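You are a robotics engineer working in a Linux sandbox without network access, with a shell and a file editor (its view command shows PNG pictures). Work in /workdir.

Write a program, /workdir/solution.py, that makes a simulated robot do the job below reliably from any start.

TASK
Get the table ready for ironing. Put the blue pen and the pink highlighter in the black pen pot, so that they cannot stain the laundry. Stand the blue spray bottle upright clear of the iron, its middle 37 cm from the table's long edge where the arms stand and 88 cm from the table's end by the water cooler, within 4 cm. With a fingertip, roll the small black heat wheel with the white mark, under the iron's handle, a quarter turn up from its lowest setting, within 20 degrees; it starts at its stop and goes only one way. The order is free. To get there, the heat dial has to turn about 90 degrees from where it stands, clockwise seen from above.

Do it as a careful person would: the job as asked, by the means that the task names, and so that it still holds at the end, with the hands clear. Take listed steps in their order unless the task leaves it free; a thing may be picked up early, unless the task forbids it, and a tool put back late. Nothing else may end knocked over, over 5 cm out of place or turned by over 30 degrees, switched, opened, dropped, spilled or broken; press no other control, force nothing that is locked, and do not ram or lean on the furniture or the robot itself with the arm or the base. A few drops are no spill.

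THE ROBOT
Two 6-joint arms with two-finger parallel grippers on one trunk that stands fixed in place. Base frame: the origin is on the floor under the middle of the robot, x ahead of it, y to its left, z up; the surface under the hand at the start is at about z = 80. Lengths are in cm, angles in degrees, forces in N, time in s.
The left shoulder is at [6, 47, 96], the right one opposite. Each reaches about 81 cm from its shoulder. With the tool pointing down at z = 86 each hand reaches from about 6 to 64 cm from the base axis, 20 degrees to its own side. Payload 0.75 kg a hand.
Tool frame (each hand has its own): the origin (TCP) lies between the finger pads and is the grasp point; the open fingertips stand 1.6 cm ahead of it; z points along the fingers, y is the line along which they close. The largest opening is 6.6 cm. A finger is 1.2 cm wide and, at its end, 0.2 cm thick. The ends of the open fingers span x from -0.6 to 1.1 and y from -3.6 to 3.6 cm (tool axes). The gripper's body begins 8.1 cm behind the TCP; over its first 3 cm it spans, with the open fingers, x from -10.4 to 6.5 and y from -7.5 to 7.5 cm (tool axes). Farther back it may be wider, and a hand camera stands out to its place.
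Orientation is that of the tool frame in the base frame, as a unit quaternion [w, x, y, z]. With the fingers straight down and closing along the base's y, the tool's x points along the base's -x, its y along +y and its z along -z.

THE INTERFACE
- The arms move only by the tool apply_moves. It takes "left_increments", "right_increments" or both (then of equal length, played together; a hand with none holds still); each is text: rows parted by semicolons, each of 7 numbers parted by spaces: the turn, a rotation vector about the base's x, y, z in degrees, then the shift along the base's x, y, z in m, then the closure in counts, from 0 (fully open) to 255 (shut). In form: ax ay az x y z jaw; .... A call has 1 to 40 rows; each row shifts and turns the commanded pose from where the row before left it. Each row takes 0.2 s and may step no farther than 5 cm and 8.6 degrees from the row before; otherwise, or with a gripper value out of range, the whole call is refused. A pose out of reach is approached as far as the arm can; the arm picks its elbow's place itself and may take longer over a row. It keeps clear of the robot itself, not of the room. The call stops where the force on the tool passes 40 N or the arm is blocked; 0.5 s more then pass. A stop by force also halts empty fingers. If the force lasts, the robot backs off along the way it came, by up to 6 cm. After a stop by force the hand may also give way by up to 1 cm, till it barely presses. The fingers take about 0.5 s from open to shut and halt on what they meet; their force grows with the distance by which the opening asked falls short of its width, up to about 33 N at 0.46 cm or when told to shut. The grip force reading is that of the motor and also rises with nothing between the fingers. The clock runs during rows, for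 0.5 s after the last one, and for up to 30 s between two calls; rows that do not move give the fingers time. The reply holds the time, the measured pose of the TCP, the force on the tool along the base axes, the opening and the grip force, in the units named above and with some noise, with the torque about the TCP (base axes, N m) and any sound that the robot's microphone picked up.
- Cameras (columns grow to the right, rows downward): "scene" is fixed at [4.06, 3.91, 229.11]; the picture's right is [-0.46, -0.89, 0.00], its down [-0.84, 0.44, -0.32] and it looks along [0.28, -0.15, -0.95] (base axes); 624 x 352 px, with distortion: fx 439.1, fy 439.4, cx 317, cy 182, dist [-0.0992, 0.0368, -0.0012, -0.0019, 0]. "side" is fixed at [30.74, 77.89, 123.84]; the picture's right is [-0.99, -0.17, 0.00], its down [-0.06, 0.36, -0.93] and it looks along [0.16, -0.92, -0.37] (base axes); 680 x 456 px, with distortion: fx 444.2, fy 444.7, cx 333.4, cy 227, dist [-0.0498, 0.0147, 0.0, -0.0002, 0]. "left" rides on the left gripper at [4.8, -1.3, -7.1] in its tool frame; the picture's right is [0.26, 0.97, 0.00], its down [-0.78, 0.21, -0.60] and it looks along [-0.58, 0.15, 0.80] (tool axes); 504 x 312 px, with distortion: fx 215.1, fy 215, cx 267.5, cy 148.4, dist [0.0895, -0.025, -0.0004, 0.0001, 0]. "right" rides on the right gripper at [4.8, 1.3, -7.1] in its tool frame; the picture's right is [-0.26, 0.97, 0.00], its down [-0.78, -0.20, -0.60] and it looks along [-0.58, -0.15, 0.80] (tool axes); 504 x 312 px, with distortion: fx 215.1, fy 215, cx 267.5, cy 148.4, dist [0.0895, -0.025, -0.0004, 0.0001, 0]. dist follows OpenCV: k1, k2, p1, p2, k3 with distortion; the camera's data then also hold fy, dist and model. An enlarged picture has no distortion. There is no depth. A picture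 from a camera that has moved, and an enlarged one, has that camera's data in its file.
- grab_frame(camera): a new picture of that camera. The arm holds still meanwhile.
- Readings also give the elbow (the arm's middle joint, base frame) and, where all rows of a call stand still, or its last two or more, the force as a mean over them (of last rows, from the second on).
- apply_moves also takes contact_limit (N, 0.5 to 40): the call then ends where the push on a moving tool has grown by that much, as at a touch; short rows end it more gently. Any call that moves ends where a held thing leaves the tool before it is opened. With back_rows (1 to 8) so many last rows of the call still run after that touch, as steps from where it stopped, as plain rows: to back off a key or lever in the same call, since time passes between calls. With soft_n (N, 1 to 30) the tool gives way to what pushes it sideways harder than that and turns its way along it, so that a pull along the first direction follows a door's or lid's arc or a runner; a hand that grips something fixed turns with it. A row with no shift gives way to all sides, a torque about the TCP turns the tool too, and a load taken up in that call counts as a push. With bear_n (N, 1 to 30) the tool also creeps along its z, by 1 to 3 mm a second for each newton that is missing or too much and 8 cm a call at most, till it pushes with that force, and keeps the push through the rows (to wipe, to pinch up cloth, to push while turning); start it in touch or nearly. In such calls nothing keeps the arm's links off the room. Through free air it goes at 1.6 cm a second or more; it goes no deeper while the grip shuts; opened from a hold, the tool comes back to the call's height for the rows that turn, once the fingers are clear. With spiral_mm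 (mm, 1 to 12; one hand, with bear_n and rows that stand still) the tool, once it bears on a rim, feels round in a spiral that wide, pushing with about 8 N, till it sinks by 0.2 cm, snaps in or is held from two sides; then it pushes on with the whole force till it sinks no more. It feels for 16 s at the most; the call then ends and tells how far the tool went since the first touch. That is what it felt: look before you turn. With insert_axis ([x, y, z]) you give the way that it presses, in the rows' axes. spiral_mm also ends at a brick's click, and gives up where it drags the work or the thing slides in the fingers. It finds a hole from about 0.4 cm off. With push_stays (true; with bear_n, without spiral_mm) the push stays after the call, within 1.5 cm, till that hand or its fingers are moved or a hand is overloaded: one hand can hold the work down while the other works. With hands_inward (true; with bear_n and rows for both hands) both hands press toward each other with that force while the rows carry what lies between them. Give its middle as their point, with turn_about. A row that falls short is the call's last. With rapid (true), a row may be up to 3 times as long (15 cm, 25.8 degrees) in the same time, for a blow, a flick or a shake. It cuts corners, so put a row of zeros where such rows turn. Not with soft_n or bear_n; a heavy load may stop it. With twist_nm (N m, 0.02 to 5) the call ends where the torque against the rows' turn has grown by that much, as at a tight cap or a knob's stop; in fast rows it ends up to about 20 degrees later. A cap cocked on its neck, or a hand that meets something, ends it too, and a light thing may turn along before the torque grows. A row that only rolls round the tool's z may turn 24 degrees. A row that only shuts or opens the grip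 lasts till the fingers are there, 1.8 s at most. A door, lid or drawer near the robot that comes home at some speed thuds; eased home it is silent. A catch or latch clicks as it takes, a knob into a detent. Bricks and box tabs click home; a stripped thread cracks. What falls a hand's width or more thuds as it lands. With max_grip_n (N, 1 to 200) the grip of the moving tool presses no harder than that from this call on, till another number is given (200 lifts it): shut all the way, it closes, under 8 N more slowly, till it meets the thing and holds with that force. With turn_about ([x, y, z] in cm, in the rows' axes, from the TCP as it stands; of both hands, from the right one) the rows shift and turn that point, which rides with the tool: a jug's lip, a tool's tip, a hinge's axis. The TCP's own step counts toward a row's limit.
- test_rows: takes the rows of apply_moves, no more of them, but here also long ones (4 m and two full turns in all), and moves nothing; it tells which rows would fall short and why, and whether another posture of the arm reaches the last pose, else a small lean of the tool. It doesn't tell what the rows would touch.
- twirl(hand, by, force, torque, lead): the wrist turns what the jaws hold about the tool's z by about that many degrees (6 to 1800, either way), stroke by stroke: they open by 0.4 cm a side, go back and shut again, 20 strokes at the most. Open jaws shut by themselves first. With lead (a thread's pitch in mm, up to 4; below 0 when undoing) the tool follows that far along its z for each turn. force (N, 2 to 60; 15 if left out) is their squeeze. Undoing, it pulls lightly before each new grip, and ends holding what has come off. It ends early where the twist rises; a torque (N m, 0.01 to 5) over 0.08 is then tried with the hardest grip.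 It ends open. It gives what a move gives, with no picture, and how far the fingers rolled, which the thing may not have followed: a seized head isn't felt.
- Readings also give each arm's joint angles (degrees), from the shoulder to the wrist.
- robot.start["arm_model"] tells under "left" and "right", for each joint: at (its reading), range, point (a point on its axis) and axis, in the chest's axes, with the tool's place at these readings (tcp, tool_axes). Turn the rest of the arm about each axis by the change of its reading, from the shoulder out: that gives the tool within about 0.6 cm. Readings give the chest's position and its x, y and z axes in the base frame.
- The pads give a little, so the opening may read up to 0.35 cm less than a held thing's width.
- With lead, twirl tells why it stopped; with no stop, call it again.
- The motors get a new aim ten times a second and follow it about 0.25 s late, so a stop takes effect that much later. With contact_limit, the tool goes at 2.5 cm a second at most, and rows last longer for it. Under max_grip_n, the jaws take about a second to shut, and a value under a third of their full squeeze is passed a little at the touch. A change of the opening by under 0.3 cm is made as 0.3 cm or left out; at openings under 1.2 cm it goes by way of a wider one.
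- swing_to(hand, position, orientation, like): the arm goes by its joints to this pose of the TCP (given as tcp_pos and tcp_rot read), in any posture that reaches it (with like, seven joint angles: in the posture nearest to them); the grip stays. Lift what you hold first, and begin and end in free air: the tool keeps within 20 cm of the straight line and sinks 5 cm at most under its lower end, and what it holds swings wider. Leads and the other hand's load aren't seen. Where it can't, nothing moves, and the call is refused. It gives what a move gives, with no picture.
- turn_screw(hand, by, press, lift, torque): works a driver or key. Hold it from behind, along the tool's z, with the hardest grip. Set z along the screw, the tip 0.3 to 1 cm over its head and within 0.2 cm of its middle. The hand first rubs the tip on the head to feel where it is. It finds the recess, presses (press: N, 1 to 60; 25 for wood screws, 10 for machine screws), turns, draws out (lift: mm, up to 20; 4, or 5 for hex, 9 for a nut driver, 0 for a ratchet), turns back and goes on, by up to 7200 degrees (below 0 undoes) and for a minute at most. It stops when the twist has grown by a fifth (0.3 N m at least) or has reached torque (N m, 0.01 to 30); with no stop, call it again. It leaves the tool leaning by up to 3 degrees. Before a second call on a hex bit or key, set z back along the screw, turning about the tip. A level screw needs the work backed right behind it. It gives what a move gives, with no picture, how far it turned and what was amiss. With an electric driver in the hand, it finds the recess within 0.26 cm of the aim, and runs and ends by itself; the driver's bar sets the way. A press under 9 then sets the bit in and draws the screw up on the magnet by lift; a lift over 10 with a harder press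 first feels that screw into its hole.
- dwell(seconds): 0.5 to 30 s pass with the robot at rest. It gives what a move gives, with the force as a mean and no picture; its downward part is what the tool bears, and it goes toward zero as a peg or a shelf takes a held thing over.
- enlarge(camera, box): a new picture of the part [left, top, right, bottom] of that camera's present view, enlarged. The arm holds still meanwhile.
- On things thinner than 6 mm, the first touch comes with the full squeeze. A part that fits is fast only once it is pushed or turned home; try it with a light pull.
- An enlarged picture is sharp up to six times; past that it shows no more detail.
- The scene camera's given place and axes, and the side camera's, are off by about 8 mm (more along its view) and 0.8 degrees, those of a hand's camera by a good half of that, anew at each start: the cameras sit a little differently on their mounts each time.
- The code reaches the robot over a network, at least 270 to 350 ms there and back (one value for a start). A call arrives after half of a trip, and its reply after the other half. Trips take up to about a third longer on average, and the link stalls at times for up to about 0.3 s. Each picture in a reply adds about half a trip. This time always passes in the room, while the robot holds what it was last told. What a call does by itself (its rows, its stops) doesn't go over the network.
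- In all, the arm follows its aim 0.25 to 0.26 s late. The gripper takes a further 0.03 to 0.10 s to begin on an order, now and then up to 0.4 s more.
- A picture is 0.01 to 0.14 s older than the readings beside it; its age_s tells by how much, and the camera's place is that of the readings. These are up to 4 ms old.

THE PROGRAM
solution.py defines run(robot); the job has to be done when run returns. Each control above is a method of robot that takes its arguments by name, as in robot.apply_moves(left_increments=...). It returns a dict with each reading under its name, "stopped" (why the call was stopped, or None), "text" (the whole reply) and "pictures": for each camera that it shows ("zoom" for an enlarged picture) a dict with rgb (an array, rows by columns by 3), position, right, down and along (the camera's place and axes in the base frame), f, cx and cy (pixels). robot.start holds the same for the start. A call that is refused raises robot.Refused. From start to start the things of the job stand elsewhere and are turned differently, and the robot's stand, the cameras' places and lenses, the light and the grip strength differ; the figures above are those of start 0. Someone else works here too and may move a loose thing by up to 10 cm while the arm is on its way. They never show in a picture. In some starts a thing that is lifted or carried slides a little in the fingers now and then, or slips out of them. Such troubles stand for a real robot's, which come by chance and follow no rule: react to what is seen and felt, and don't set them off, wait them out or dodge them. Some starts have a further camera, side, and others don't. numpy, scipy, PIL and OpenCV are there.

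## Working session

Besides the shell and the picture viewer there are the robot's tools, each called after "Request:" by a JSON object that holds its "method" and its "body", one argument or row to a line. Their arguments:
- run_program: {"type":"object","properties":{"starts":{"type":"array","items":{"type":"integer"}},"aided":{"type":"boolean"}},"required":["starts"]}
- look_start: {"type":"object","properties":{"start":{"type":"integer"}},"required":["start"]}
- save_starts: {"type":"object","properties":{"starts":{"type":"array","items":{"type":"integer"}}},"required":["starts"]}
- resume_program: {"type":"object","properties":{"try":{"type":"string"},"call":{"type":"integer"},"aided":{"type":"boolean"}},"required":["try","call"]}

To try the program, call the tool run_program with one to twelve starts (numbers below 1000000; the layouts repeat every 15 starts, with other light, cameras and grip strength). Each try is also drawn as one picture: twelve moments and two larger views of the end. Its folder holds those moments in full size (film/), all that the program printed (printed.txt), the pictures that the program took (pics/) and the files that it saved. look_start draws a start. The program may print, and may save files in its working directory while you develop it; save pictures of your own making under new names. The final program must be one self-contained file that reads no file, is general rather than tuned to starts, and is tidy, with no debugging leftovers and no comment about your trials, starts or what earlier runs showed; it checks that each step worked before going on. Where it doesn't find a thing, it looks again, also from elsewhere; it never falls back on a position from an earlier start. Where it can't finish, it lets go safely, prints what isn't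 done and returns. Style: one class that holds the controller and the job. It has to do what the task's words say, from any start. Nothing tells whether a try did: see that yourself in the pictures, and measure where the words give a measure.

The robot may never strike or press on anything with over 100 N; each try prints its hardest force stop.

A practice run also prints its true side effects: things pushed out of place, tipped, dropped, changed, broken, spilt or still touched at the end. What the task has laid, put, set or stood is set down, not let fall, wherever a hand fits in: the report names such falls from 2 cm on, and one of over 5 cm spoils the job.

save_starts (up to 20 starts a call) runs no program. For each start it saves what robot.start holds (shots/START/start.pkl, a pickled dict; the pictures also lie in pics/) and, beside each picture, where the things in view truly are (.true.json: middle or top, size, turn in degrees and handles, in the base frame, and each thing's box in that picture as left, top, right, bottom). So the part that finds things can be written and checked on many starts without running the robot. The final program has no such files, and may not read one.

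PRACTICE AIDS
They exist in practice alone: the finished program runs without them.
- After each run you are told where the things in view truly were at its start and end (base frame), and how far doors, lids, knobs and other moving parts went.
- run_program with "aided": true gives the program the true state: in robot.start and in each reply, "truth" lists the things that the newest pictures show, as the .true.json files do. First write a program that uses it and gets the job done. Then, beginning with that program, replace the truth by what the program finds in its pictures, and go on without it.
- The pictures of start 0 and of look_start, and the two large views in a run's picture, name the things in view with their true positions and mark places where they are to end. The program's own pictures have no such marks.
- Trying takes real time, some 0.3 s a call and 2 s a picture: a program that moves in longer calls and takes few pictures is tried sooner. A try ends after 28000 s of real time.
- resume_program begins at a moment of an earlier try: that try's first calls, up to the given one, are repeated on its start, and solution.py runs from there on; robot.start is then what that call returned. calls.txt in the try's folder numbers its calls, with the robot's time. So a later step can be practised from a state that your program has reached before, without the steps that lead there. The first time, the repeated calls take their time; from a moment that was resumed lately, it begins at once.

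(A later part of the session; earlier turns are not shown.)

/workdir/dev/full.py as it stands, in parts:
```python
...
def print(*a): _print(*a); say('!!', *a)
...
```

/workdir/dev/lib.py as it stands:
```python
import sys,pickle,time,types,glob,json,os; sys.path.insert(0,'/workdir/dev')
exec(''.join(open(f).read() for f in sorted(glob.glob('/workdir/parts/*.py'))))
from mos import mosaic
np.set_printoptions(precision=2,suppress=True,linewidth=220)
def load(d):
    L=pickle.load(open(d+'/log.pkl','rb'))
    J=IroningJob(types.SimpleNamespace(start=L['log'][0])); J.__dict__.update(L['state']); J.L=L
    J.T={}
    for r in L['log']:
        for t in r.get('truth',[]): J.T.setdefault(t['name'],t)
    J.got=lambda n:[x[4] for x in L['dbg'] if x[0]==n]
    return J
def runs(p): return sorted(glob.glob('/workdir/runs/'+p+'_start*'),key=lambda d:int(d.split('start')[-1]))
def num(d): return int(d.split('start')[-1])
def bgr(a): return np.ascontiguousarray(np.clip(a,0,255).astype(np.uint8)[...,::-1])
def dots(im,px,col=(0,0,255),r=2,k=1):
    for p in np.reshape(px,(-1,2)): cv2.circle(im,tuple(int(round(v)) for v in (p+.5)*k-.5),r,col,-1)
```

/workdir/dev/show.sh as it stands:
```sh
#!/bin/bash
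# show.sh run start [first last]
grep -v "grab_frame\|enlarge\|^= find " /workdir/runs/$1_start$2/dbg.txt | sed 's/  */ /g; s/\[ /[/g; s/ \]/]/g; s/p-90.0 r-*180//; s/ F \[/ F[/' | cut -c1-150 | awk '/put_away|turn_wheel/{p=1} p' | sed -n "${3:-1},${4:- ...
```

```bash
cd /workdir && for s in 0 1 2 3; do echo "=== $s"; dev/show.sh 019 $s 1 5000 | awk '/turn_wheel/{p=1} p' | head -75 | cut -c1-140; done | grep -v "^> travel\|observe" | head -230
```

```text
=== 0
> turn_wheel 
 #405 t1065 r rows40 <54.14 -19.81 94.58 h-4 p33.5 r180> F[0 0 5] w 6.55 0 q [42 22 100 -75 37 -82] 
 #406 t1066 r rows1 <54.11 -19.80 94.52 h-4 p33.6 r180> F[-1 -1 4] w 6.55 0 q [42 22 100 -75 37 -82] 
 #409 t1070 r rows5 <61.05 -20.39 89.56 h-3 p32.5 r179> F[-14 -8 4] w 6.55 0 q [36 35 89 -82 31 -80] 
= find_mark pic:right [68.8 -21.25 86.5] 87.00 -> [[68.63 -21.04 86.5], 90.58] 0.0s
> stroke right [68.63 -21.04 86.5] -3.00 48.00 1.90 
 #411 t1072 r rows1 <61.77 -20.55 89.31 h-3 p32.4 r179> F[-16 -10 3] w 6.55 0 q [35 36 87 -82 30 -80] 
 #412 t1072 r rows1 <62.29 -20.74 88.86 h-3 p32.4 r180> F[-15 -10 4] w 6.55 0 q [35 37 86 -82 30 -80] 
 #413 t1074 r rows1 <63.03 -21.00 88.57 h-3 p32.4 r179> F[-15 -10 6] w 6.55 0 q [34 38 85 -82 30 -80] 
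 #414 t1074 r rows1 <63.67 -21.15 88.23 h-3 p32.4 r179> F[-16 -9 4] w 6.55 0 q [33 40 84 -82 29 -81] 
 #415 t1076 r rows1 <64.40 -21.40 87.91 h-3 p32.2 r180> F[-15 -9 6] w 6.55 0 q [33 40 82 -82 28 -81] 
 #416 t1077 r rows1 <64.96 -21.65 87.68 h-3 p32.0 r180> F[-17 -9 5] w 6.55 0 q [32 42 81 -82 28 -81] 
 #417 t1078 r rows1 <65.73 -21.74 87.20 h-3 p32.0 r180> F[-18 -9 6] w 6.55 0 q [32 43 79 -81 28 -82] 
 #418 t1079 r rows1 <66.26 -21.96 86.87 h-3 p32.2 r-180> F[-17 -9 6] w 6.55 0 q [31 44 78 -81 27 -83] 
 #419 t1080 r rows5 <66.67 -22.29 86.71 h-1 p31.8 r-179> F[11 13 -1] w 6.59 2 q [30 44 79 -84 25 -81] 
 #420 t1082 r rows4 <67.71 -22.33 86.71 h-1 p32.5 r-180> F[-21 -6 6] w 6.59 1 q [29 45 75 -79 24 -87] 
 * moved wheel [69. -21. 86.3 0. 0. 0.2] -> [69. -21. 86.3 0. 0. 28.9]
 #421 t1085 r rows9 <67.29 -20.78 86.82 h-3 p32.3 r-180> F[-17 -12 4] w 6.55 0 q [31 46 73 -76 28 -88] 
 #422 t1086 r rows1 <66.79 -20.62 86.23 h-3 p32.6 r180> F[14 7 -3] w 6.55 0 q [32 46 74 -77 28 -87] 
 #423 t1087 r rows2 <65.80 -20.80 86.27 h-3 p33.3 r180> F[18 11 -9] w 6.55 0 q [32 45 77 -78 28 -85] 
 #424 t1088 r rows2 <65.33 -20.56 87.82 h-3 p32.3 r180> F[16 9 -9] w 6.55 0 q [33 43 78 -78 29 -85] 
 #425 t1089 r rows1 <64.69 -20.42 88.38 h-3 p32.3 r-180> F[19 10 -8] w 6.55 0 q [33 41 80 -79 29 -84] 
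 #426 t1090 r rows1 <64.09 -20.51 88.70 h-3 p32.1 r-180> F[18 10 -8] w 6.55 0 q [34 40 82 -80 30 -82] 
 #427 t1091 r rows1 <63.35 -20.38 89.08 h-3 p32.0 r-180> F[19 12 -9] w 6.55 0 q [34 39 83 -80 30 -81] 
 #428 t1092 r rows1 <62.62 -20.30 89.48 h-3 p31.9 r-180> F[17 11 -8] w 6.55 0 q [35 37 85 -81 30 -80] 
 #429 t1093 r rows1 <62.04 -20.21 89.90 h-3 p32.0 r-180> F[18 11 -8] w 6.55 0 q [35 36 86 -81 31 -80] 
 #430 t1094 r rows1 <61.28 -20.32 90.11 h-3 p32.2 r180> F[18 11 -7] w 6.55 0 q [36 35 88 -81 31 -80] 
= find_mark pic:right [68.63 -21.04 86.5] 87.00 -> [[68.59 -21. 86.5], 60.92] 0.0s
> stroke right [68.59 -21. 86.5] -3.00 48.00 1.90 
 #432 t1096 r rows1 <61.46 -20.58 90.24 h-3 p31.9 r180> F[-3 0 -2] w 6.55 0 q [36 35 88 -82 31 -79] 
 #433 t1097 r rows2 <62.49 -20.58 90.87 h-3 p30.8 r-179> F[-15 -9 4] w 6.55 0 q [35 36 86 -82 30 -79] 
 #434 t1098 r rows3 <63.25 -21.04 88.95 h-3 p31.9 r180> F[-13 -7 5] w 6.55 0 q [34 38 85 -82 29 -80] 
 #435 t1100 r rows1 <63.70 -21.14 88.42 h-3 p32.1 r180> F[-16 -9 5] w 6.55 0 q [33 39 84 -82 29 -80] 
 #436 t1100 r rows1 <64.40 -21.31 88.12 h-3 p32.1 r-180> F[-17 -9 4] w 6.55 0 q [33 40 82 -82 29 -81] 
 #437 t1102 r rows1 <64.97 -21.58 87.80 h-3 p32.2 r-180> F[-18 -9 4] w 6.55 0 q [32 41 81 -81 28 -82] 
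 #438 t1103 r rows1 <65.65 -21.58 87.30 h-3 p32.1 r180> F[-17 -10 5] w 6.55 0 q [32 43 79 -81 28 -83] 
 #439 t1104 r rows1 <66.26 -22.03 86.84 h-4 p32.1 r180> F[-17 -9 5] w 6.55 0 q [31 44 78 -81 28 -83] 
 #440 t1105 r rows5 <66.55 -22.29 86.41 h-1 p32.0 r-180> F[14 15 -3] w 6.59 2 q [30 44 79 -84 25 -81] 
 #441 t1107 r rows5 <67.69 -22.30 86.57 h-1 p32.6 r180> F[-21 -4 5] w 6.59 2 q [29 46 75 -79 25 -88] 
 * moved wheel [69. -21. 86.3 0. 0. 29.1] -> [69. -21. 86.3 0. 0. 55.5]
 #442 t1110 r rows9 <67.44 -20.96 86.77 h-3 p32.2 r-180> F[-17 -12 5] w 6.55 0 q [31 47 73 -76 28 -88] 
 * moved wheel [69. -21. 86.3 0. 0. 55.5] -> [69. -21. 86.3 0. 0. 58.3]
 #443 t1111 r rows1 <66.97 -20.64 86.37 h-3 p32.6 r180> F[12 6 -3] w 6.55 0 q [32 47 73 -76 28 -88] 
 #444 t1112 r rows2 <65.88 -20.93 86.28 h-4 p33.0 r179> F[18 11 -8] w 6.55 0 q [32 45 77 -78 29 -85] 
 #445 t1113 r rows2 <65.44 -20.64 87.65 h-3 p32.1 r180> F[19 10 -8] w 6.55 0 q [33 43 78 -79 29 -84] 
 #446 t1114 r rows1 <64.70 -20.65 88.27 h-3 p32.2 r-180> F[19 11 -8] w 6.55 0 q [33 41 80 -79 29 -84] 
 #447 t1115 r rows1 <64.05 -20.54 88.77 h-3 p32.2 r180> F[19 11 -7] w 6.55 0 q [34 40 82 -79 30 -83] 
 #448 t1116 r rows1 <63.38 -20.42 88.99 h-3 p32.1 r180> F[19 10 -9] w 6.55 0 q [34 39 83 -80 30 -82] 
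 #449 t1117 r rows1 <62.62 -20.35 89.43 h-3 p32.1 r180> F[18 10 -7] w 6.55 0 q [35 38 85 -81 30 -81] 
 #450 t1118 r rows1 <62.02 -20.21 89.83 h-3 p31.5 r-180> F[18 11 -8] w 6.55 0 q [35 36 87 -82 31 -78] 
 #451 t1119 r rows1 <61.27 -20.19 90.17 h-3 p32.2 r180> F[17 11 -9] w 6.55 0 q [36 35 88 -81 31 -80] 
= find_mark pic:right [68.59 -21. 86.5] 57.34 -> [[68.57 -21.02 86.5], 31.87] 0.0s
> stroke right [68.57 -21.02 86.5] -3.00 31.29 1.90 
 #453 t1121 r rows1 <61.38 -20.50 90.18 h-3 p32.1 r180> F[-5 -1 -3] w 6.55 0 q [36 35 88 -81 31 -80] 
 #454 t1122 r rows2 <62.57 -20.62 91.10 h-2 p30.7 r-179> F[-16 -9 4] w 6.55 0 q [35 35 86 -82 30 -80] 
 #455 t1124 r rows3 <63.27 -20.82 89.03 h-3 p32.2 r180> F[-16 -9 4] w 6.55 0 q [34 38 84 -81 30 -81] 
 #456 t1124 r rows1 <63.73 -21.00 88.58 h-3 p32.0 r180> F[-12 -7 5] w 6.55 0 q [33 39 84 -82 29 -81] 
 #457 t1126 r rows1 <64.40 -21.23 88.19 h-3 p31.8 r180> F[-17 -10 5] w 6.55 0 q [33 40 82 -82 29 -80] 
 #458 t1127 r rows1 <65.07 -21.54 87.76 h-3 p32.5 r180> F[-13 -7 6] w 6.55 0 q [32 42 80 -80 28 -83] 
 #459 t1128 r rows1 <65.53 -21.78 87.20 h-3 p32.2 r180> F[-16 -9 6] w 6.55 0 q [32 43 80 -81 28 -82] 
 #460 t1129 r rows1 <66.18 -21.92 87.04 h-3 p31.7 r180> F[-17 -8 7] w 6.55 0 q [31 44 79 -82 27 -82] 
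 #461 t1131 r rows5 <66.55 -22.31 86.62 h-1 p31.5 r-179> F[12 13 -2] w 6.59 2 q [30 44 79 -86 25 -79] 
 #462 t1132 r rows3 <67.11 -22.28 86.66 h-1 p32.0 r-180> F[-20 -3 4] w 6.59 1 q [30 45 78 -82 25 -83] 
 * moved wheel [69. -21. 86.3 0. 0. 58.5] -> [69. -21. 86.3 0. 0. 72.6]
 #463 t1135 r rows9 <66.79 -20.89 86.84 h-3 p31.8 r-179> F[-16 -12 6] w 6.55 0 q [32 46 75 -79 28 -84] 
 #464 t1136 r rows1 <66.34 -20.78 86.31 h-3 p32.2 r-180> F[12 7 -3] w 6.55 0 q [32 46 76 -80 28 -83] 
 #465 t1137 r rows2 <65.43 -20.73 86.25 h-3 p32.7 r180> F[18 11 -9] w 6.55 0 q [33 44 78 -80 29 -83] 
 #466 t1138 r rows2 <65.05 -20.69 87.79 h-3 p31.9 r-179> F[19 12 -9] w 6.55 0 q [33 42 80 -81 29 -82] 
 #467 t1139 r rows1 <64.29 -20.61 88.39 h-3 p31.9 r-180> F[12 7 -8] w 6.55 0 q [34 41 81 -80 29 -82] 
 #468 t1140 r rows1 <63.81 -20.42 88.76 h-3 p32.1 r-180> F[19 11 -9] w 6.55 0 q [34 40 82 -80 30 -82] 
 #469 t1141 r rows1 <63.16 -20.45 89.07 h-3 p31.6 r180> F[18 12 -8] w 6.55 0 q [34 38 84 -82 30 -80] 
 #470 t1142 r rows1 <62.46 -20.28 89.50 h-3 p31.8 r-180> F[18 10 -8] w 6.55 0 q [35 37 86 -82 30 -80] 
 #471 t1143 r rows1 <61.90 -20.20 89.84 h-3 p31.9 r-180> F[17 12 -7] w 6.55 0 q [35 36 87 -82 31 -80] 
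 #472 t1144 r rows1 <61.28 -20.26 90.19 h-3 p31.9 r180> F[18 12 -8] w 6.55 0 q [36 35 88 -81 32 -79] 
=== 1
> turn_wheel 
 #164 t383 r rows33 <54.64 -30.74 94.68 h-2 p32.9 r180> F[1 0 5] w 6.56 0 q [28 13 115 -90 25 -67] 
 #167 t388 r rows5 <61.43 -30.35 89.50 h-1 p33.1 r179> F[-12 -3 5] w 6.56 0 q [23 28 102 -99 21 -62] 
= find_mark pic:right [69. -31.4 86.5] 88.50 -> [[69.54 -31.08 86.5], 89.84] 0.0s
> stroke right [69.54 -31.08 86.5] -1.50 48.00 1.90 
 #169 t390 r rows1 <62.07 -30.34 90.00 h-1 p32.0 r-180> F[-11 -4 6] w 6.56 0 q [23 28 101 -102 21 -59] 
 #170 t391 r rows1 <62.92 -30.70 89.65 h-1 p31.7 r-180> F[-12 -3 4] w 6.56 0 q [22 30 100 -102 21 -58] 
 #171 t392 r rows1 <63.30 -30.84 89.21 h-1 p32.0 r180> F[-13 -4 4] w 6.56 0 q [22 31 99 -102 20 -59] 
 #172 t393 r rows1 <63.90 -30.91 88.76 h-1 p32.0 r-180> F[-12 -3 4] w 6.56 0 q [21 32 97 -102 20 -59] 
 #173 t394 r rows1 <64.66 -31.20 88.54 h-1 p32.0 r-180> F[-14 -4 4] w 6.56 0 q [21 33 96 -102 19 -60] 
 #174 t395 r rows1 <65.40 -31.39 88.20 h-1 p32.1 r-180> F[-10 -2 6] w 6.56 0 q [20 34 94 -101 19 -61] 
 #175 t396 r rows1 <65.95 -31.64 87.59 h-1 p32.0 r-180> F[-13 -2 6] w 6.56 0 q [20 36 93 -102 18 -60] 
 #176 t397 r rows1 <66.49 -31.93 87.36 h-1 p31.9 r-180> F[-14 -4 4] w 6.56 0 q [19 37 92 -103 18 -60] 
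 #177 t398 r rows1 <67.18 -31.95 86.86 h-1 p31.9 r180> F[-13 -4 5] w 6.56 0 q [19 38 90 -102 18 -61] 
 #178 t400 r rows5 <67.59 -32.54 86.85 h-0 p31.8 r180> F[0 5 3] w 6.6 1 q [18 38 90 -105 16 -60] 
 #179 t402 r rows5 <68.91 -32.65 86.83 h-0 p32.0 r180> F[-15 2 6] w 6.6 1 q [17 40 86 -98 15 -67] 
 * moved wheel [69. -31. 86.3 0. 0. 0.3] -> [69. -31. 86.3 0. 0. 41.]
 #180 t405 r rows9 <68.33 -30.93 86.91 h-2 p31.7 r180> F[3 0 1] w 6.56 0 q [20 40 86 -96 18 -68] 
 #181 t406 r rows1 <67.60 -30.88 86.38 h-2 p32.4 r180> F[13 4 -4] w 6.56 0 q [20 40 87 -96 19 -66] 
 #182 t407 r rows2 <66.87 -31.03 86.43 h-2 p33.0 r179> F[16 5 -9] w 6.56 0 q [20 39 89 -97 19 -66] 
 #183 t409 r rows2 <66.27 -30.72 87.92 h-1 p32.1 r180> F[16 5 -9] w 6.56 0 q [21 36 91 -97 19 -65] 
 #184 t410 r rows1 <65.75 -30.65 88.53 h-2 p32.0 r180> F[15 4 -9] w 6.56 0 q [21 35 92 -97 19 -65] 
 #185 t411 r rows1 <64.93 -30.53 88.67 h-1 p31.9 r180> F[17 5 -8] w 6.56 0 q [21 34 94 -99 20 -62] 
 #186 t412 r rows1 <64.25 -30.65 89.13 h-1 p31.7 r180> F[16 5 -7] w 6.56 0 q [22 32 96 -100 20 -61] 
 #187 t413 r rows1 <63.53 -30.54 89.52 h-2 p31.5 r179> F[14 5 -9] w 6.56 0 q [22 31 98 -100 21 -61] 
 #188 t414 r rows1 <62.84 -30.51 89.99 h-1 p31.9 r-180> F[15 5 -8] w 6.56 0 q [22 29 99 -99 21 -61] 
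 #189 t415 r rows1 <62.22 -30.52 89.98 h-2 p32.2 r180> F[16 5 -7] w 6.56 0 q [23 28 100 -99 21 -61] 
= find_mark pic:right [69.54 -31.08 86.5] 88.50 -> [[69.51 -31.12 86.5], 46.75] 0.0s
> stroke right [69.51 -31.12 86.5] -1.50 46.91 1.90 
 #191 t417 r rows1 <62.50 -30.46 90.39 h-2 p31.7 r-180> F[-6 -1 -2] w 6.56 0 q [23 28 100 -99 21 -61] 
 #192 t418 r rows2 <63.48 -30.84 90.38 h-1 p31.1 r-180> F[-13 -5 3] w 6.56 0 q [22 30 98 -101 20 -60] 
 #193 t420 r rows2 <64.15 -31.06 88.66 h-1 p32.1 r180> F[-13 -3 4] w 6.56 0 q [21 32 97 -101 20 -60] 
 #194 t421 r rows1 <64.65 -31.28 88.50 h-1 p32.1 r180> F[-14 -4 5] w 6.56 0 q [21 33 96 -101 19 -61] 
 #195 t422 r rows1 <65.45 -31.66 88.18 h-2 p32.2 r180> F[-14 -4 4] w 6.56 0 q [20 34 94 -100 19 -62] 
 #196 t423 r rows1 <65.96 -31.75 87.61 h-2 p32.3 r180> F[-12 -4 5] w 6.56 0 q [20 36 93 -101 18 -62] 
 #197 t424 r rows1 <66.56 -31.89 87.41 h-2 p32.1 r180> F[-13 -3 6] w 6.56 0 q [19 37 91 -101 18 -62] 
 #198 t425 r rows1 <67.25 -32.09 86.78 h-2 p31.9 r-180> F[-12 -2 6] w 6.56 0 q [19 38 90 -102 18 -61] 
 #199 t427 r rows5 <67.63 -32.57 86.82 h-0 p31.8 r-180> F[-7 5 5] w 6.6 1 q [17 38 90 -106 16 -58] 
 #200 t428 r rows4 <68.84 -32.64 86.84 h-0 p31.9 r-180> F[-14 2 6] w 6.6 1 q [17 40 86 -100 15 -65] 
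 * moved wheel [69. -31. 86.3 0. 0. 44.2] -> [69. -31. 86.3 0. 0. 81.3]
 #201 t431 r rows9 <68.30 -31.05 86.87 h-1 p31.5 r-180> F[3 0 2] w 6.56 0 q [19 40 86 -97 18 -66] 
 * moved wheel [69. -31. 86.3 0. 0. 81.3] -> [69. -31. 86.3 0. 0. 83.9]
 #202 t432 r rows1 <67.58 -30.98 86.36 h-2 p32.3 r-180> F[14 4 -4] w 6.56 0 q [20 40 87 -98 18 -64] 
 #203 t434 r rows2 <66.78 -31.02 86.36 h-2 p32.7 r180> F[16 4 -7] w 6.56 0 q [20 39 90 -99 18 -63] 
 #204 t435 r rows2 <66.34 -30.97 87.90 h-2 p32.0 r180> F[16 4 -10] w 6.56 0 q [20 36 91 -98 19 -64] 
 #205 t436 r rows1 <65.49 -30.70 88.39 h-1 p31.5 r-180> F[15 5 -10] w 6.56 0 q [21 35 93 -101 19 -61] 
 #206 t437 r rows1 <64.88 -30.59 88.66 h-1 p32.0 r-180> F[11 3 -8] w 6.56 0 q [21 34 94 -99 20 -62] 
 #207 t438 r rows1 <64.24 -30.63 89.09 h-1 p31.9 r-180> F[16 5 -7] w 6.56 0 q [22 32 96 -100 20 -61] 
 #208 t440 r rows1 <63.53 -30.65 89.42 h-2 p31.7 r180> F[15 4 -7] w 6.56 0 q [22 31 98 -101 21 -60] 
 #209 t440 r rows1 <62.82 -30.61 89.76 h-2 p31.7 r180> F[16 5 -6] w 6.56 0 q [22 30 99 -101 21 -60] 
 #210 t442 r rows1 <62.16 -30.59 90.20 h-1 p31.8 r180> F[14 5 -8] w 6.56 0 q [23 28 101 -101 21 -60] 
= find_mark pic:right [69.51 -31.12 86.5] 45.41 -> [[69.5 -31.06 86.5], 5.90] 0.0s
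 #212 t444 r rows4 <55.79 -30.20 95.19 h-1 p31.4 r-180> F[14 5 -6] w 6.56 0 q [27 14 113 -93 24 -65] 
 #213 t452 r rows32 <28.32 -62.54 113.07 h154 p86.1 r-171> F[3 -1 -7] w 6.56 0 q [-35 -13 90 1 106 4] 
= find_in_pot highlighter [pic:scene, pic:scene, pic:scene, pic:scene, pic:scene ..7] -> [1.35, <45.15 -4.64 85.63 h92 p-32.3 r-0>] 0.1s
= find_in_pot pen [pic:scene, pic:scene, pic:scene, pic:scene, pic:scene ..7] -> [3.42, <46.89 -4.06 86.29 h132 p-34.9 r-0>] 0.1s
> put_away bottle 
= plan bottle -> [right, <0.30 0.00 17.10 h0 p60.0 r0>, True] 11.3s
 #221 t477 r rows24 <50.45 -19.30 105.33 h93 p58.6 r4> F[-16 -8 -6] w 6.56 0 q [20 25 61 32 83 -66] 
!! Setback: the bottle is no longer where it was seen
> recover 
 #224 t485 r rows23 <28.75 -62.18 111.88 h-154 p88.8 r-121> F[11 -6 6] w 6.56 0 q [-34 -15 95 1 101 3] 
= find_in_pot highlighter [pic:scene, pic:scene, pic:scene, pic:scene, pic:scene ..7] -> [1.34, <45.15 -4.64 85.63 h92 p-32.3 r-0>] 0.1s
= find_in_pot pen [pic:scene, pic:scene, pic:scene, pic:scene, pic:scene ..7] -> [3.43, <46.89 -4.06 86.29 h132 p-34.9 r-0>] 0.1s
> put_away bottle 
= plan bottle -> [right, <0.30 0.00 17.10 h0 p60.0 r0>, True] 11.3s
 #232 t510 r rows24 <50.26 -19.59 104.86 h92 p59.3 r3> F[-16 -8 -5] w 6.56 0 q [21 24 63 31 82 -66] 
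!! Setback: the bottle is no longer where it was seen
=== 2
> turn_wheel 
 #231 t535 r rows40 <54.92 -20.89 94.51 h-3 p33.0 r180> F[-2 -1 5] w 6.58 0 q [40 22 101 -77 36 -75] 
 #232 t536 r rows1 <54.88 -20.83 94.45 h-3 p33.0 r180> F[-2 -2 4] w 6.58 0 q [40 22 101 -77 36 -76] 
 #235 t540 r rows5 <61.44 -20.60 89.66 h-1 p32.8 r180> F[-12 -7 4] w 6.58 0 q [35 35 89 -81 30 -75] 
= find_mark pic:right [69.15 -21.4 86.5] 88.50 -> [[69.97 -21.08 86.5], 89.84] 0.0s
> stroke right [69.97 -21.08 86.5] -1.50 48.00 1.90 
 #237 t542 r rows1 <62.67 -20.28 90.13 h-1 p32.0 r180> F[-12 -9 3] w 6.58 0 q [34 36 85 -80 30 -78] 
 #238 t543 r rows1 <63.27 -20.69 89.73 h-1 p32.0 r180> F[-14 -8 4] w 6.58 0 q [33 37 84 -80 30 -77] 
 #239 t544 r rows1 <63.95 -20.67 89.32 h-1 p31.9 r180> F[-13 -7 3] w 6.58 0 q [33 39 83 -80 30 -78] 
 #240 t545 r rows1 <64.45 -20.87 88.87 h-1 p32.0 r180> F[-15 -8 4] w 6.58 0 q [32 40 82 -80 29 -78] 
 #241 t547 r rows1 <65.21 -21.32 88.65 h-1 p31.9 r180> F[-15 -7 4] w 6.58 0 q [32 41 81 -80 29 -79] 
 #242 t548 r rows1 <65.77 -21.34 88.10 h-1 p32.2 r180> F[-14 -8 4] w 6.58 0 q [31 42 79 -79 28 -80] 
 #243 t549 r rows1 <66.38 -21.63 87.69 h-1 p32.2 r180> F[-15 -7 4] w 6.58 0 q [30 43 78 -78 28 -81] 
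 #244 t550 r rows1 <67.11 -21.80 87.26 h-1 p31.7 r-180> F[-14 -7 5] w 6.58 0 q [30 44 76 -80 27 -79] 
 #245 t551 r rows1 <67.67 -22.02 86.97 h-2 p32.0 r180> F[-14 -8 5] w 6.58 0 q [30 46 75 -78 27 -82] 
 #246 t553 r rows5 <67.91 -22.52 86.47 h-0 p32.0 r-180> F[12 13 -1] w 6.6 1 q [28 46 76 -81 25 -80] 
 #247 t555 r rows5 <69.25 -22.65 86.57 h-0 p32.2 r180> F[-17 -2 4] w 6.6 1 q [28 48 71 -75 25 -87] 
 * moved wheel [69. -21. 86.3 0. 0. -0.] -> [69. -21. 86.3 0. 0. 36.1]
 #248 t558 r rows9 <68.84 -21.13 86.96 h-1 p31.9 r-180> F[-14 -10 5] w 6.58 0 q [30 48 70 -73 28 -87] 
 #249 t559 r rows1 <68.29 -20.97 86.31 h-2 p32.3 r180> F[11 4 -1] w 6.58 0 q [30 48 71 -74 28 -86] 
 #250 t560 r rows2 <67.31 -21.04 86.35 h-2 p33.1 r179> F[17 10 -8] w 6.58 0 q [31 47 73 -75 29 -85] 
 #251 t562 r rows2 <66.78 -21.03 87.90 h-1 p31.9 r180> F[18 9 -8] w 6.58 0 q [31 44 76 -76 29 -83] 
 #252 t563 r rows1 <66.12 -20.63 88.53 h-1 p31.9 r180> F[18 9 -8] w 6.58 0 q [32 43 77 -76 29 -83] 
 #253 t564 r rows1 <65.43 -20.76 88.72 h-2 p31.9 r180> F[18 10 -7] w 6.58 0 q [32 42 79 -78 29 -81] 
 #254 t565 r rows1 <64.67 -20.62 89.15 h-2 p31.9 r180> F[17 9 -8] w 6.58 0 q [33 40 81 -78 30 -80] 
 #255 t566 r rows1 <64.06 -20.61 89.55 h-1 p32.0 r-180> F[15 8 -7] w 6.58 0 q [33 39 82 -78 30 -79] 
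 #256 t567 r rows1 <63.34 -20.53 89.73 h-1 p32.2 r-180> F[15 9 -7] w 6.58 0 q [34 38 84 -79 30 -78] 
 #257 t568 r rows1 <62.61 -20.40 90.18 h-1 p32.1 r-180> F[16 9 -6] w 6.58 0 q [34 36 86 -80 31 -77] 
= find_mark pic:right [69.97 -21.08 86.5] 88.50 -> [[69.91 -21.12 86.5], 52.11] 0.0s
> stroke right [69.91 -21.12 86.5] -1.50 48.00 1.90 
 #259 t570 r rows1 <62.80 -20.55 90.40 h-2 p31.7 r-180> F[-5 -2 -1] w 6.58 0 q [34 36 85 -80 31 -77] 
 #260 t571 r rows2 <63.96 -20.87 90.80 h-1 p30.6 r-179> F[-14 -7 5] w 6.58 0 q [33 37 84 -81 30 -77] 
 #261 t573 r rows2 <64.54 -20.96 89.07 h-1 p32.1 r-180> F[-14 -8 3] w 6.58 0 q [32 40 82 -79 29 -79] 
 #262 t574 r rows1 <65.05 -21.14 88.44 h-1 p32.2 r-180> F[-12 -7 5] w 6.58 0 q [32 41 81 -79 29 -79] 
 #263 t575 r rows1 <65.72 -21.58 88.16 h-2 p32.1 r180> F[-13 -6 3] w 6.58 0 q [31 42 79 -79 29 -80] 
 #264 t576 r rows1 <66.38 -21.66 87.81 h-2 p32.1 r180> F[-15 -7 5] w 6.58 0 q [31 43 78 -79 28 -80] 
 #265 t577 r rows1 <66.99 -21.88 87.35 h-1 p31.8 r-179> F[-14 -6 5] w 6.58 0 q [30 44 77 -80 27 -80] 
 #266 t578 r rows1 <67.61 -22.09 86.92 h-1 p32.0 r180> F[-15 -7 5] w 6.58 0 q [29 45 75 -78 27 -82] 
 #267 t580 r rows5 <67.87 -22.53 86.56 h0 p32.1 r-180> F[11 12 0] w 6.6 1 q [28 46 76 -80 25 -80] 
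 #268 t582 r rows5 <69.17 -22.64 86.58 h0 p32.5 r180> F[-16 -3 3] w 6.6 1 q [28 47 72 -75 24 -87] 
 * moved wheel [69. -21. 86.3 0. 0. 37.2] -> [69. -21. 86.3 0. 0. 77.1]
 #269 t585 r rows9 <68.77 -21.15 86.88 h-1 p32.0 r180> F[-15 -9 4] w 6.58 0 q [30 48 70 -73 28 -87] 
 * moved wheel [69. -21. 86.3 0. 0. 77.1] -> [69. -21. 86.3 0. 0. 81.]
 #270 t586 r rows1 <68.22 -20.93 86.29 h-1 p32.3 r180> F[15 6 -3] w 6.58 0 q [30 48 71 -74 28 -86] 
 #271 t587 r rows2 <67.25 -21.03 86.34 h-2 p33.1 r179> F[16 8 -8] w 6.58 0 q [31 46 74 -75 28 -85] 
 #272 t589 r rows2 <66.72 -20.89 87.88 h-1 p32.1 r-180> F[17 8 -8] w 6.58 0 q [31 44 76 -76 28 -83] 
 #273 t590 r rows1 <66.09 -20.82 88.37 h-1 p32.1 r-180> F[17 9 -8] w 6.58 0 q [32 43 77 -77 29 -82] 
 #274 t591 r rows1 <65.34 -20.83 88.73 h-1 p32.1 r-180> F[17 8 -7] w 6.58 0 q [32 41 79 -78 29 -81] 
 #275 t592 r rows1 <64.63 -20.71 89.01 h-2 p31.6 r180> F[16 8 -8] w 6.58 0 q [33 40 81 -79 30 -78] 
 #276 t593 r rows1 <63.90 -20.77 89.56 h-2 p31.8 r180> F[16 10 -7] w 6.58 0 q [33 38 83 -80 30 -78] 
 #277 t594 r rows1 <63.31 -20.41 89.89 h-1 p31.9 r180> F[16 9 -8] w 6.58 0 q [34 38 84 -79 30 -78] 
 #278 t595 r rows1 <62.57 -20.46 90.12 h-1 p32.4 r180> F[14 8 -7] w 6.58 0 q [34 36 86 -79 30 -78] 
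= find_mark pic:right [69.91 -21.12 86.5] 50.77 -> [[69.91 -21.09 86.5], 8.65] 0.0s
> stroke right [69.91 -21.09 86.5] -1.50 8.81 1.90 
 #280 t597 r rows1 <62.80 -20.63 90.36 h-1 p32.1 r-180> F[-6 -3 -1] w 6.58 0 q [34 36 85 -79 30 -78] 
 #281 t598 r rows2 <63.94 -20.87 90.71 h-1 p31.3 r-179> F[-14 -7 4] w 6.58 0 q [33 37 83 -79 30 -79] 
 #282 t600 r rows2 <64.37 -20.93 88.93 h-1 p32.4 r180> F[-12 -7 4] w 6.58 0 q [32 40 82 -79 29 -79] 
 #283 t601 r rows1 <65.09 -21.17 88.55 h-1 p32.3 r-180> F[-14 -8 4] w 6.58 0 q [32 41 80 -79 29 -80] 
 #284 t602 r rows1 <65.66 -21.64 88.06 h-2 p31.9 r-180> F[-14 -6 5] w 6.58 0 q [31 42 80 -80 28 -78] 
 #285 t603 r rows1 <66.39 -21.67 87.78 h-2 p31.8 r180> F[-15 -7 4] w 6.58 0 q [31 43 78 -80 28 -80] 
 #286 t604 r rows1 <67.05 -21.86 87.29 h-1 p32.5 r180> F[-14 -7 4] w 6.58 0 q [30 44 76 -77 27 -83] 
 #287 t606 r rows1 <67.55 -22.05 86.92 h-1 p32.0 r180> F[-14 -6 6] w 6.58 0 q [30 45 75 -79 27 -81] 
 #288 t607 r rows5 <67.85 -22.53 86.50 h-0 p31.9 r-180> F[10 11 -1] w 6.6 1 q [28 46 76 -81 25 -80] 
 #289 t608 r rows1 <67.85 -22.54 86.50 h0 p32.1 r180> F[-12 1 2] w 6.6 1 q [28 46 76 -80 25 -81] 
 #290 t611 r rows9 <67.34 -21.02 86.95 h-1 p31.8 r-180> F[-14 -10 5] w 6.58 0 q [30 46 74 -78 28 -82] 
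 #291 t612 r rows1 <66.97 -20.81 86.63 h-1 p32.2 r180> F[9 3 -1] w 6.58 0 q [31 46 75 -78 28 -81] 
 #292 t614 r rows2 <65.97 -20.98 86.32 h-2 p33.0 r180> F[16 9 -8] w 6.58 0 q [31 44 78 -79 28 -80] 
 #293 t615 r rows2 <65.60 -20.80 88.10 h-1 p32.0 r180> F[16 10 -8] w 6.58 0 q [32 42 79 -79 29 -80] 
 #294 t616 r rows1 <64.91 -20.66 88.56 h-1 p32.0 r180> F[17 9 -8] w 6.58 0 q [32 41 80 -79 29 -79] 
 #295 t617 r rows1 <64.41 -20.74 88.95 h-1 p32.0 r180> F[17 9 -7] w 6.58 0 q [33 40 82 -80 30 -78] 
 #296 t618 r rows1 <63.80 -20.66 89.41 h-1 p31.6 r-180> F[16 9 -7] w 6.58 0 q [33 38 83 -81 30 -76] 
 #297 t619 r rows1 <63.21 -20.51 89.88 h-1 p31.9 r-180> F[14 8 -8] w 6.58 0 q [34 37 85 -80 30 -77] 
 #298 t620 r rows1 <62.56 -20.28 90.10 h-2 p32.2 r180> F[15 8 -7] w 6.58 0 q [34 36 85 -79 31 -78] 
= find_mark pic:right [69.91 -21.09 86.5] 7.31 -> [[69.9 -21.11 86.5], 8.80] 0.0s
=== 3
> turn_wheel 
 #219 t493 r rows40 <55.28 -20.58 94.61 h-2 p33.3 r-180> F[1 2 5] w 6.56 0 q [39 22 100 -75 36 -81] 
 #220 t494 r rows1 <55.24 -20.56 94.47 h-2 p33.4 r180> F[-1 -1 3] w 6.56 0 q [39 22 100 -75 36 -82] 
 #223 t499 r rows5 <61.73 -20.09 89.84 h-1 p33.0 r179> F[-14 -8 3] w 6.56 0 q [34 36 87 -78 32 -83] 
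= find_mark pic:right [69.55 -20.95 86.5] 88.50 -> [[69.99 -20.74 86.5], 90.69] 0.0s
> stroke right [69.99 -20.74 86.5] -1.50 48.00 1.90 
 #225 t501 r rows1 <62.66 -19.94 89.93 h-1 p31.8 r180> F[-14 -8 4] w 6.56 0 q [34 37 85 -79 32 -81] 
 #226 t502 r rows1 <63.32 -20.30 89.59 h-2 p31.8 r-180> F[-14 -8 4] w 6.56 0 q [33 38 84 -79 31 -82] 
 #227 t503 r rows1 <64.04 -20.53 89.15 h-2 p31.9 r180> F[-14 -8 4] w 6.56 0 q [32 39 83 -79 31 -82] 
 #228 t504 r rows1 <64.63 -20.49 88.86 h-1 p31.9 r180> F[-16 -9 4] w 6.56 0 q [32 40 81 -78 30 -84] 
```

```bash
cd /workdir && cat dev/v1.py dev/v2.py dev/recal.py dev/p1.py; python - <<'E'
exec(open('/workdir/dev/lib.py').read())
J=load('/workdir/runs/019_start2')
from collections import Counter
print(Counter((r['call'],tuple(r['pictures'])) for r in J.L['log']))
print(J.T.keys())
E
du -sh runs; df -h . | tail -1
```

```text
exec(open('/workdir/dev/lib.py').read())
J=load('/workdir/runs/011_start3'); D=J.L['dbg']; ims=[]
def tintim(c,s,a,b): k=tints(c); return bgr(np.stack([k[a],k[b],~s],-1)*255)[::-1,::-1].copy()
F=[x for x in D if x[0]=='find' and x[2][1][0]['camera']!='scene' and x[2][0] in PENS]
for x in F[:2]+F[2:3]+F[5:7]:
    p=x[2][1][0]; im=bgr(p['rgb']); im[~p['clear']]//=2; im[~p['clear'],2]+=60; P=x[4][1]
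    if P is not None: dots(im,J.project(p,apply(P,[[-HALF_LENGTH[x[2][0]],0,.6],[HALF_LENGTH[x[2][0]],0,.6]])),(0,255,0))
    ims.append(cv2.resize(im,None,fx=.85,fy=.85))
F=[x for x in D if x[0]=='find_in_pot' and x[2][0]=='pen' and x[4][0]>.3]
for x in F[:1]+F[4:5]:
    c,s=J.sample(x[2][1],J.grid((35,0),(58,31),.087,85)); ims+=[bgr(c*170)[::-1,::-1].copy(),tintim(c,s,'black','ink')]
mosaic(ims,3,'v/a.png')
exec(open('/workdir/dev/lib.py').read())
ims=[]
for d in runs(sys.argv[1]):
    J=load(d)
    for x in [x for x in J.L['dbg'] if x[0]=='find_mark']:
        p=x[2][0]; im=bgr(p['rgb']); c=x[2][1]
        dots(im,J.project(p,c),(0,255,0),1)
        ims.append(cv2.resize(im,None,fx=.75,fy=.75))
mosaic(ims,4,'v/a.png',.7)
exec(open('/workdir/dev/lib.py').read())
for d in runs(sys.argv[1]):
    J=load(d); ov,views=J.got('survey')[0]; ex=J.got('extra')[0]
    allp=ov+[v for h in HANDS for v in views[h]]+[e[1] for e in ex]
    J.joint_error={h:np.zeros(6) for h in HANDS}; J.camera_error={c:np.zeros(6) for c in HANDS+('scene',)}
    for p in allp: p['pose']=J.camera_pose(p,J.camera_error,J.joint_error); p['gain']=np.ones(3)
    J.set_reference(ov[0])
    for p in allp[:-len(ex)]: p['gain']=J.gain(p)
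    r=J.calibrate(ov,views); J.reference['pose']=ov[0]['pose']
    for p in allp: p['pose']=J.camera_pose(p,J.camera_error,J.joint_error)
    for e in ex:
        if e[0] in('pen','highlighter','end'): e[1]['clear']=~J.finger_mask[e[1]['camera']]
        e[1]['gain']=J.gain(e[1])
    print(num(d),'%.2f'%r,*J.joint_error.values(),J.camera_error['scene'])
    J.L['state']={k:v for k,v in J.__dict__.items() if k not in('robot','L','got','T')}; pickle.dump(J.L,open(d+'/log.pkl','wb'))
exec(open('/workdir/dev/lib.py').read())
exec(open('/workdir/dev/rec.py').read().split('class Rec')[0])
def truth(s):
    T={}
    for f in glob.glob(f'/workdir/shots/{s}/pics/*.true.json'):
        for t in json.load(open(f))['things']: T.setdefault(t['name'],t)
    return T
N={'pen':'pen','highlighter':'highlighter','pot':'pen pot','bottle':'blue spray bottle','iron':'heat dial'}
def setup(s):
    J=IroningJob(types.SimpleNamespace(start=pickle.load(open(f'/workdir/shots/{s}/start.pkl','rb')))); T=truth(s)
    o=np.array(T['packing table']['top'])-[84,17,80]; J.edge=pose(np.eye(3),[23+o[0],0,80]); J.goal=np.array([60,27,80.])+o
    for n,tn in N.items(): J.set_place(n,pose(turn({'bottle':90,'iron':90,'pot':0}.get(n,T[tn].get('yaw'))*UP),[*T[tn]['centre'][:2],80]))
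    return J
if __name__=='__main__':
  for s in map(int,sys.argv[1:]):
    J=setup(s)
    for n in J.open_tasks()[:3]:
        t=time.time()
        try: h,hold,ho=J.plan(n)
        except Setback as e: print(s,n,e); continue
        G=J.places[n]@hold; g=J.gaps(J.way_to(n,G),skin(gripper(6.6 if n=='bottle' else THICKNESS[n]+3)),n).min(); c0=J.best_transfer(h,n,J.places[n])[0]
        c,P=J.best_drop(h,n,hold,J.handover_places(h,n) if ho else J.goal_places(h,n,hold)); D=P@hold
        g2=J.gaps(J.way_down(P,hold),skin(gripper(THICKNESS[n]+1.5)+[apply(np.linalg.inv(hold),x) for x in solids_of(n)]),n).min()
        print(s,n[:3],h[0],'HO' if ho else '','%.1f'%c0,brief(G),J.inverse(h,G).round().astype(int),'g%.1f'%g,'->',brief(D),J.inverse(h,D).round().astype(int),'g%.1f c%.1f %.0fs'%(g2,c,time.time()-t))
        if n!='bottle':
            J.potted.add(n); hd=heading_of(D[:3,2]); R=aim(hd,-53-90); P=pose(R,J.places['pot'][:3,3]-2.9*level(hd)+.9*UP+HALF_LENGTH[n]*R[:,0]-THICKNESS[n]/2*R[:,2])
        J.set_place(n,P)
Counter({('apply_moves', ()): 357, ('enlarge', ('zoom',)): 242, ('grab_frame', ('scene',)): 73, ('grab_frame', ('right',)): 20, ('grab_frame', ('left',)): 9, ('start', ('scene', 'right', 'left', 'side')): 1})
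dict_keys(['heat dial', 'pen', 'pen pot', 'highlighter', 'blue spray bottle', 'packing table', 'strip of tape', 'trigger', 'spray head', 'creased handkerchief', 'roll of tape', 'orange tape dispenser', 'marker cap', 'pack of wide bags', 'marker', 'pack of narrow bags', 'black iron', 'yellow iron cord', 'iron rest', 'printed black t-shirt', 'folded grey t-shirt', 'folded cream t-shirt', 'folded blue t-shirt'])
2.5G	runs
/dev/vda        252G  4.1G   78G   5% /
```

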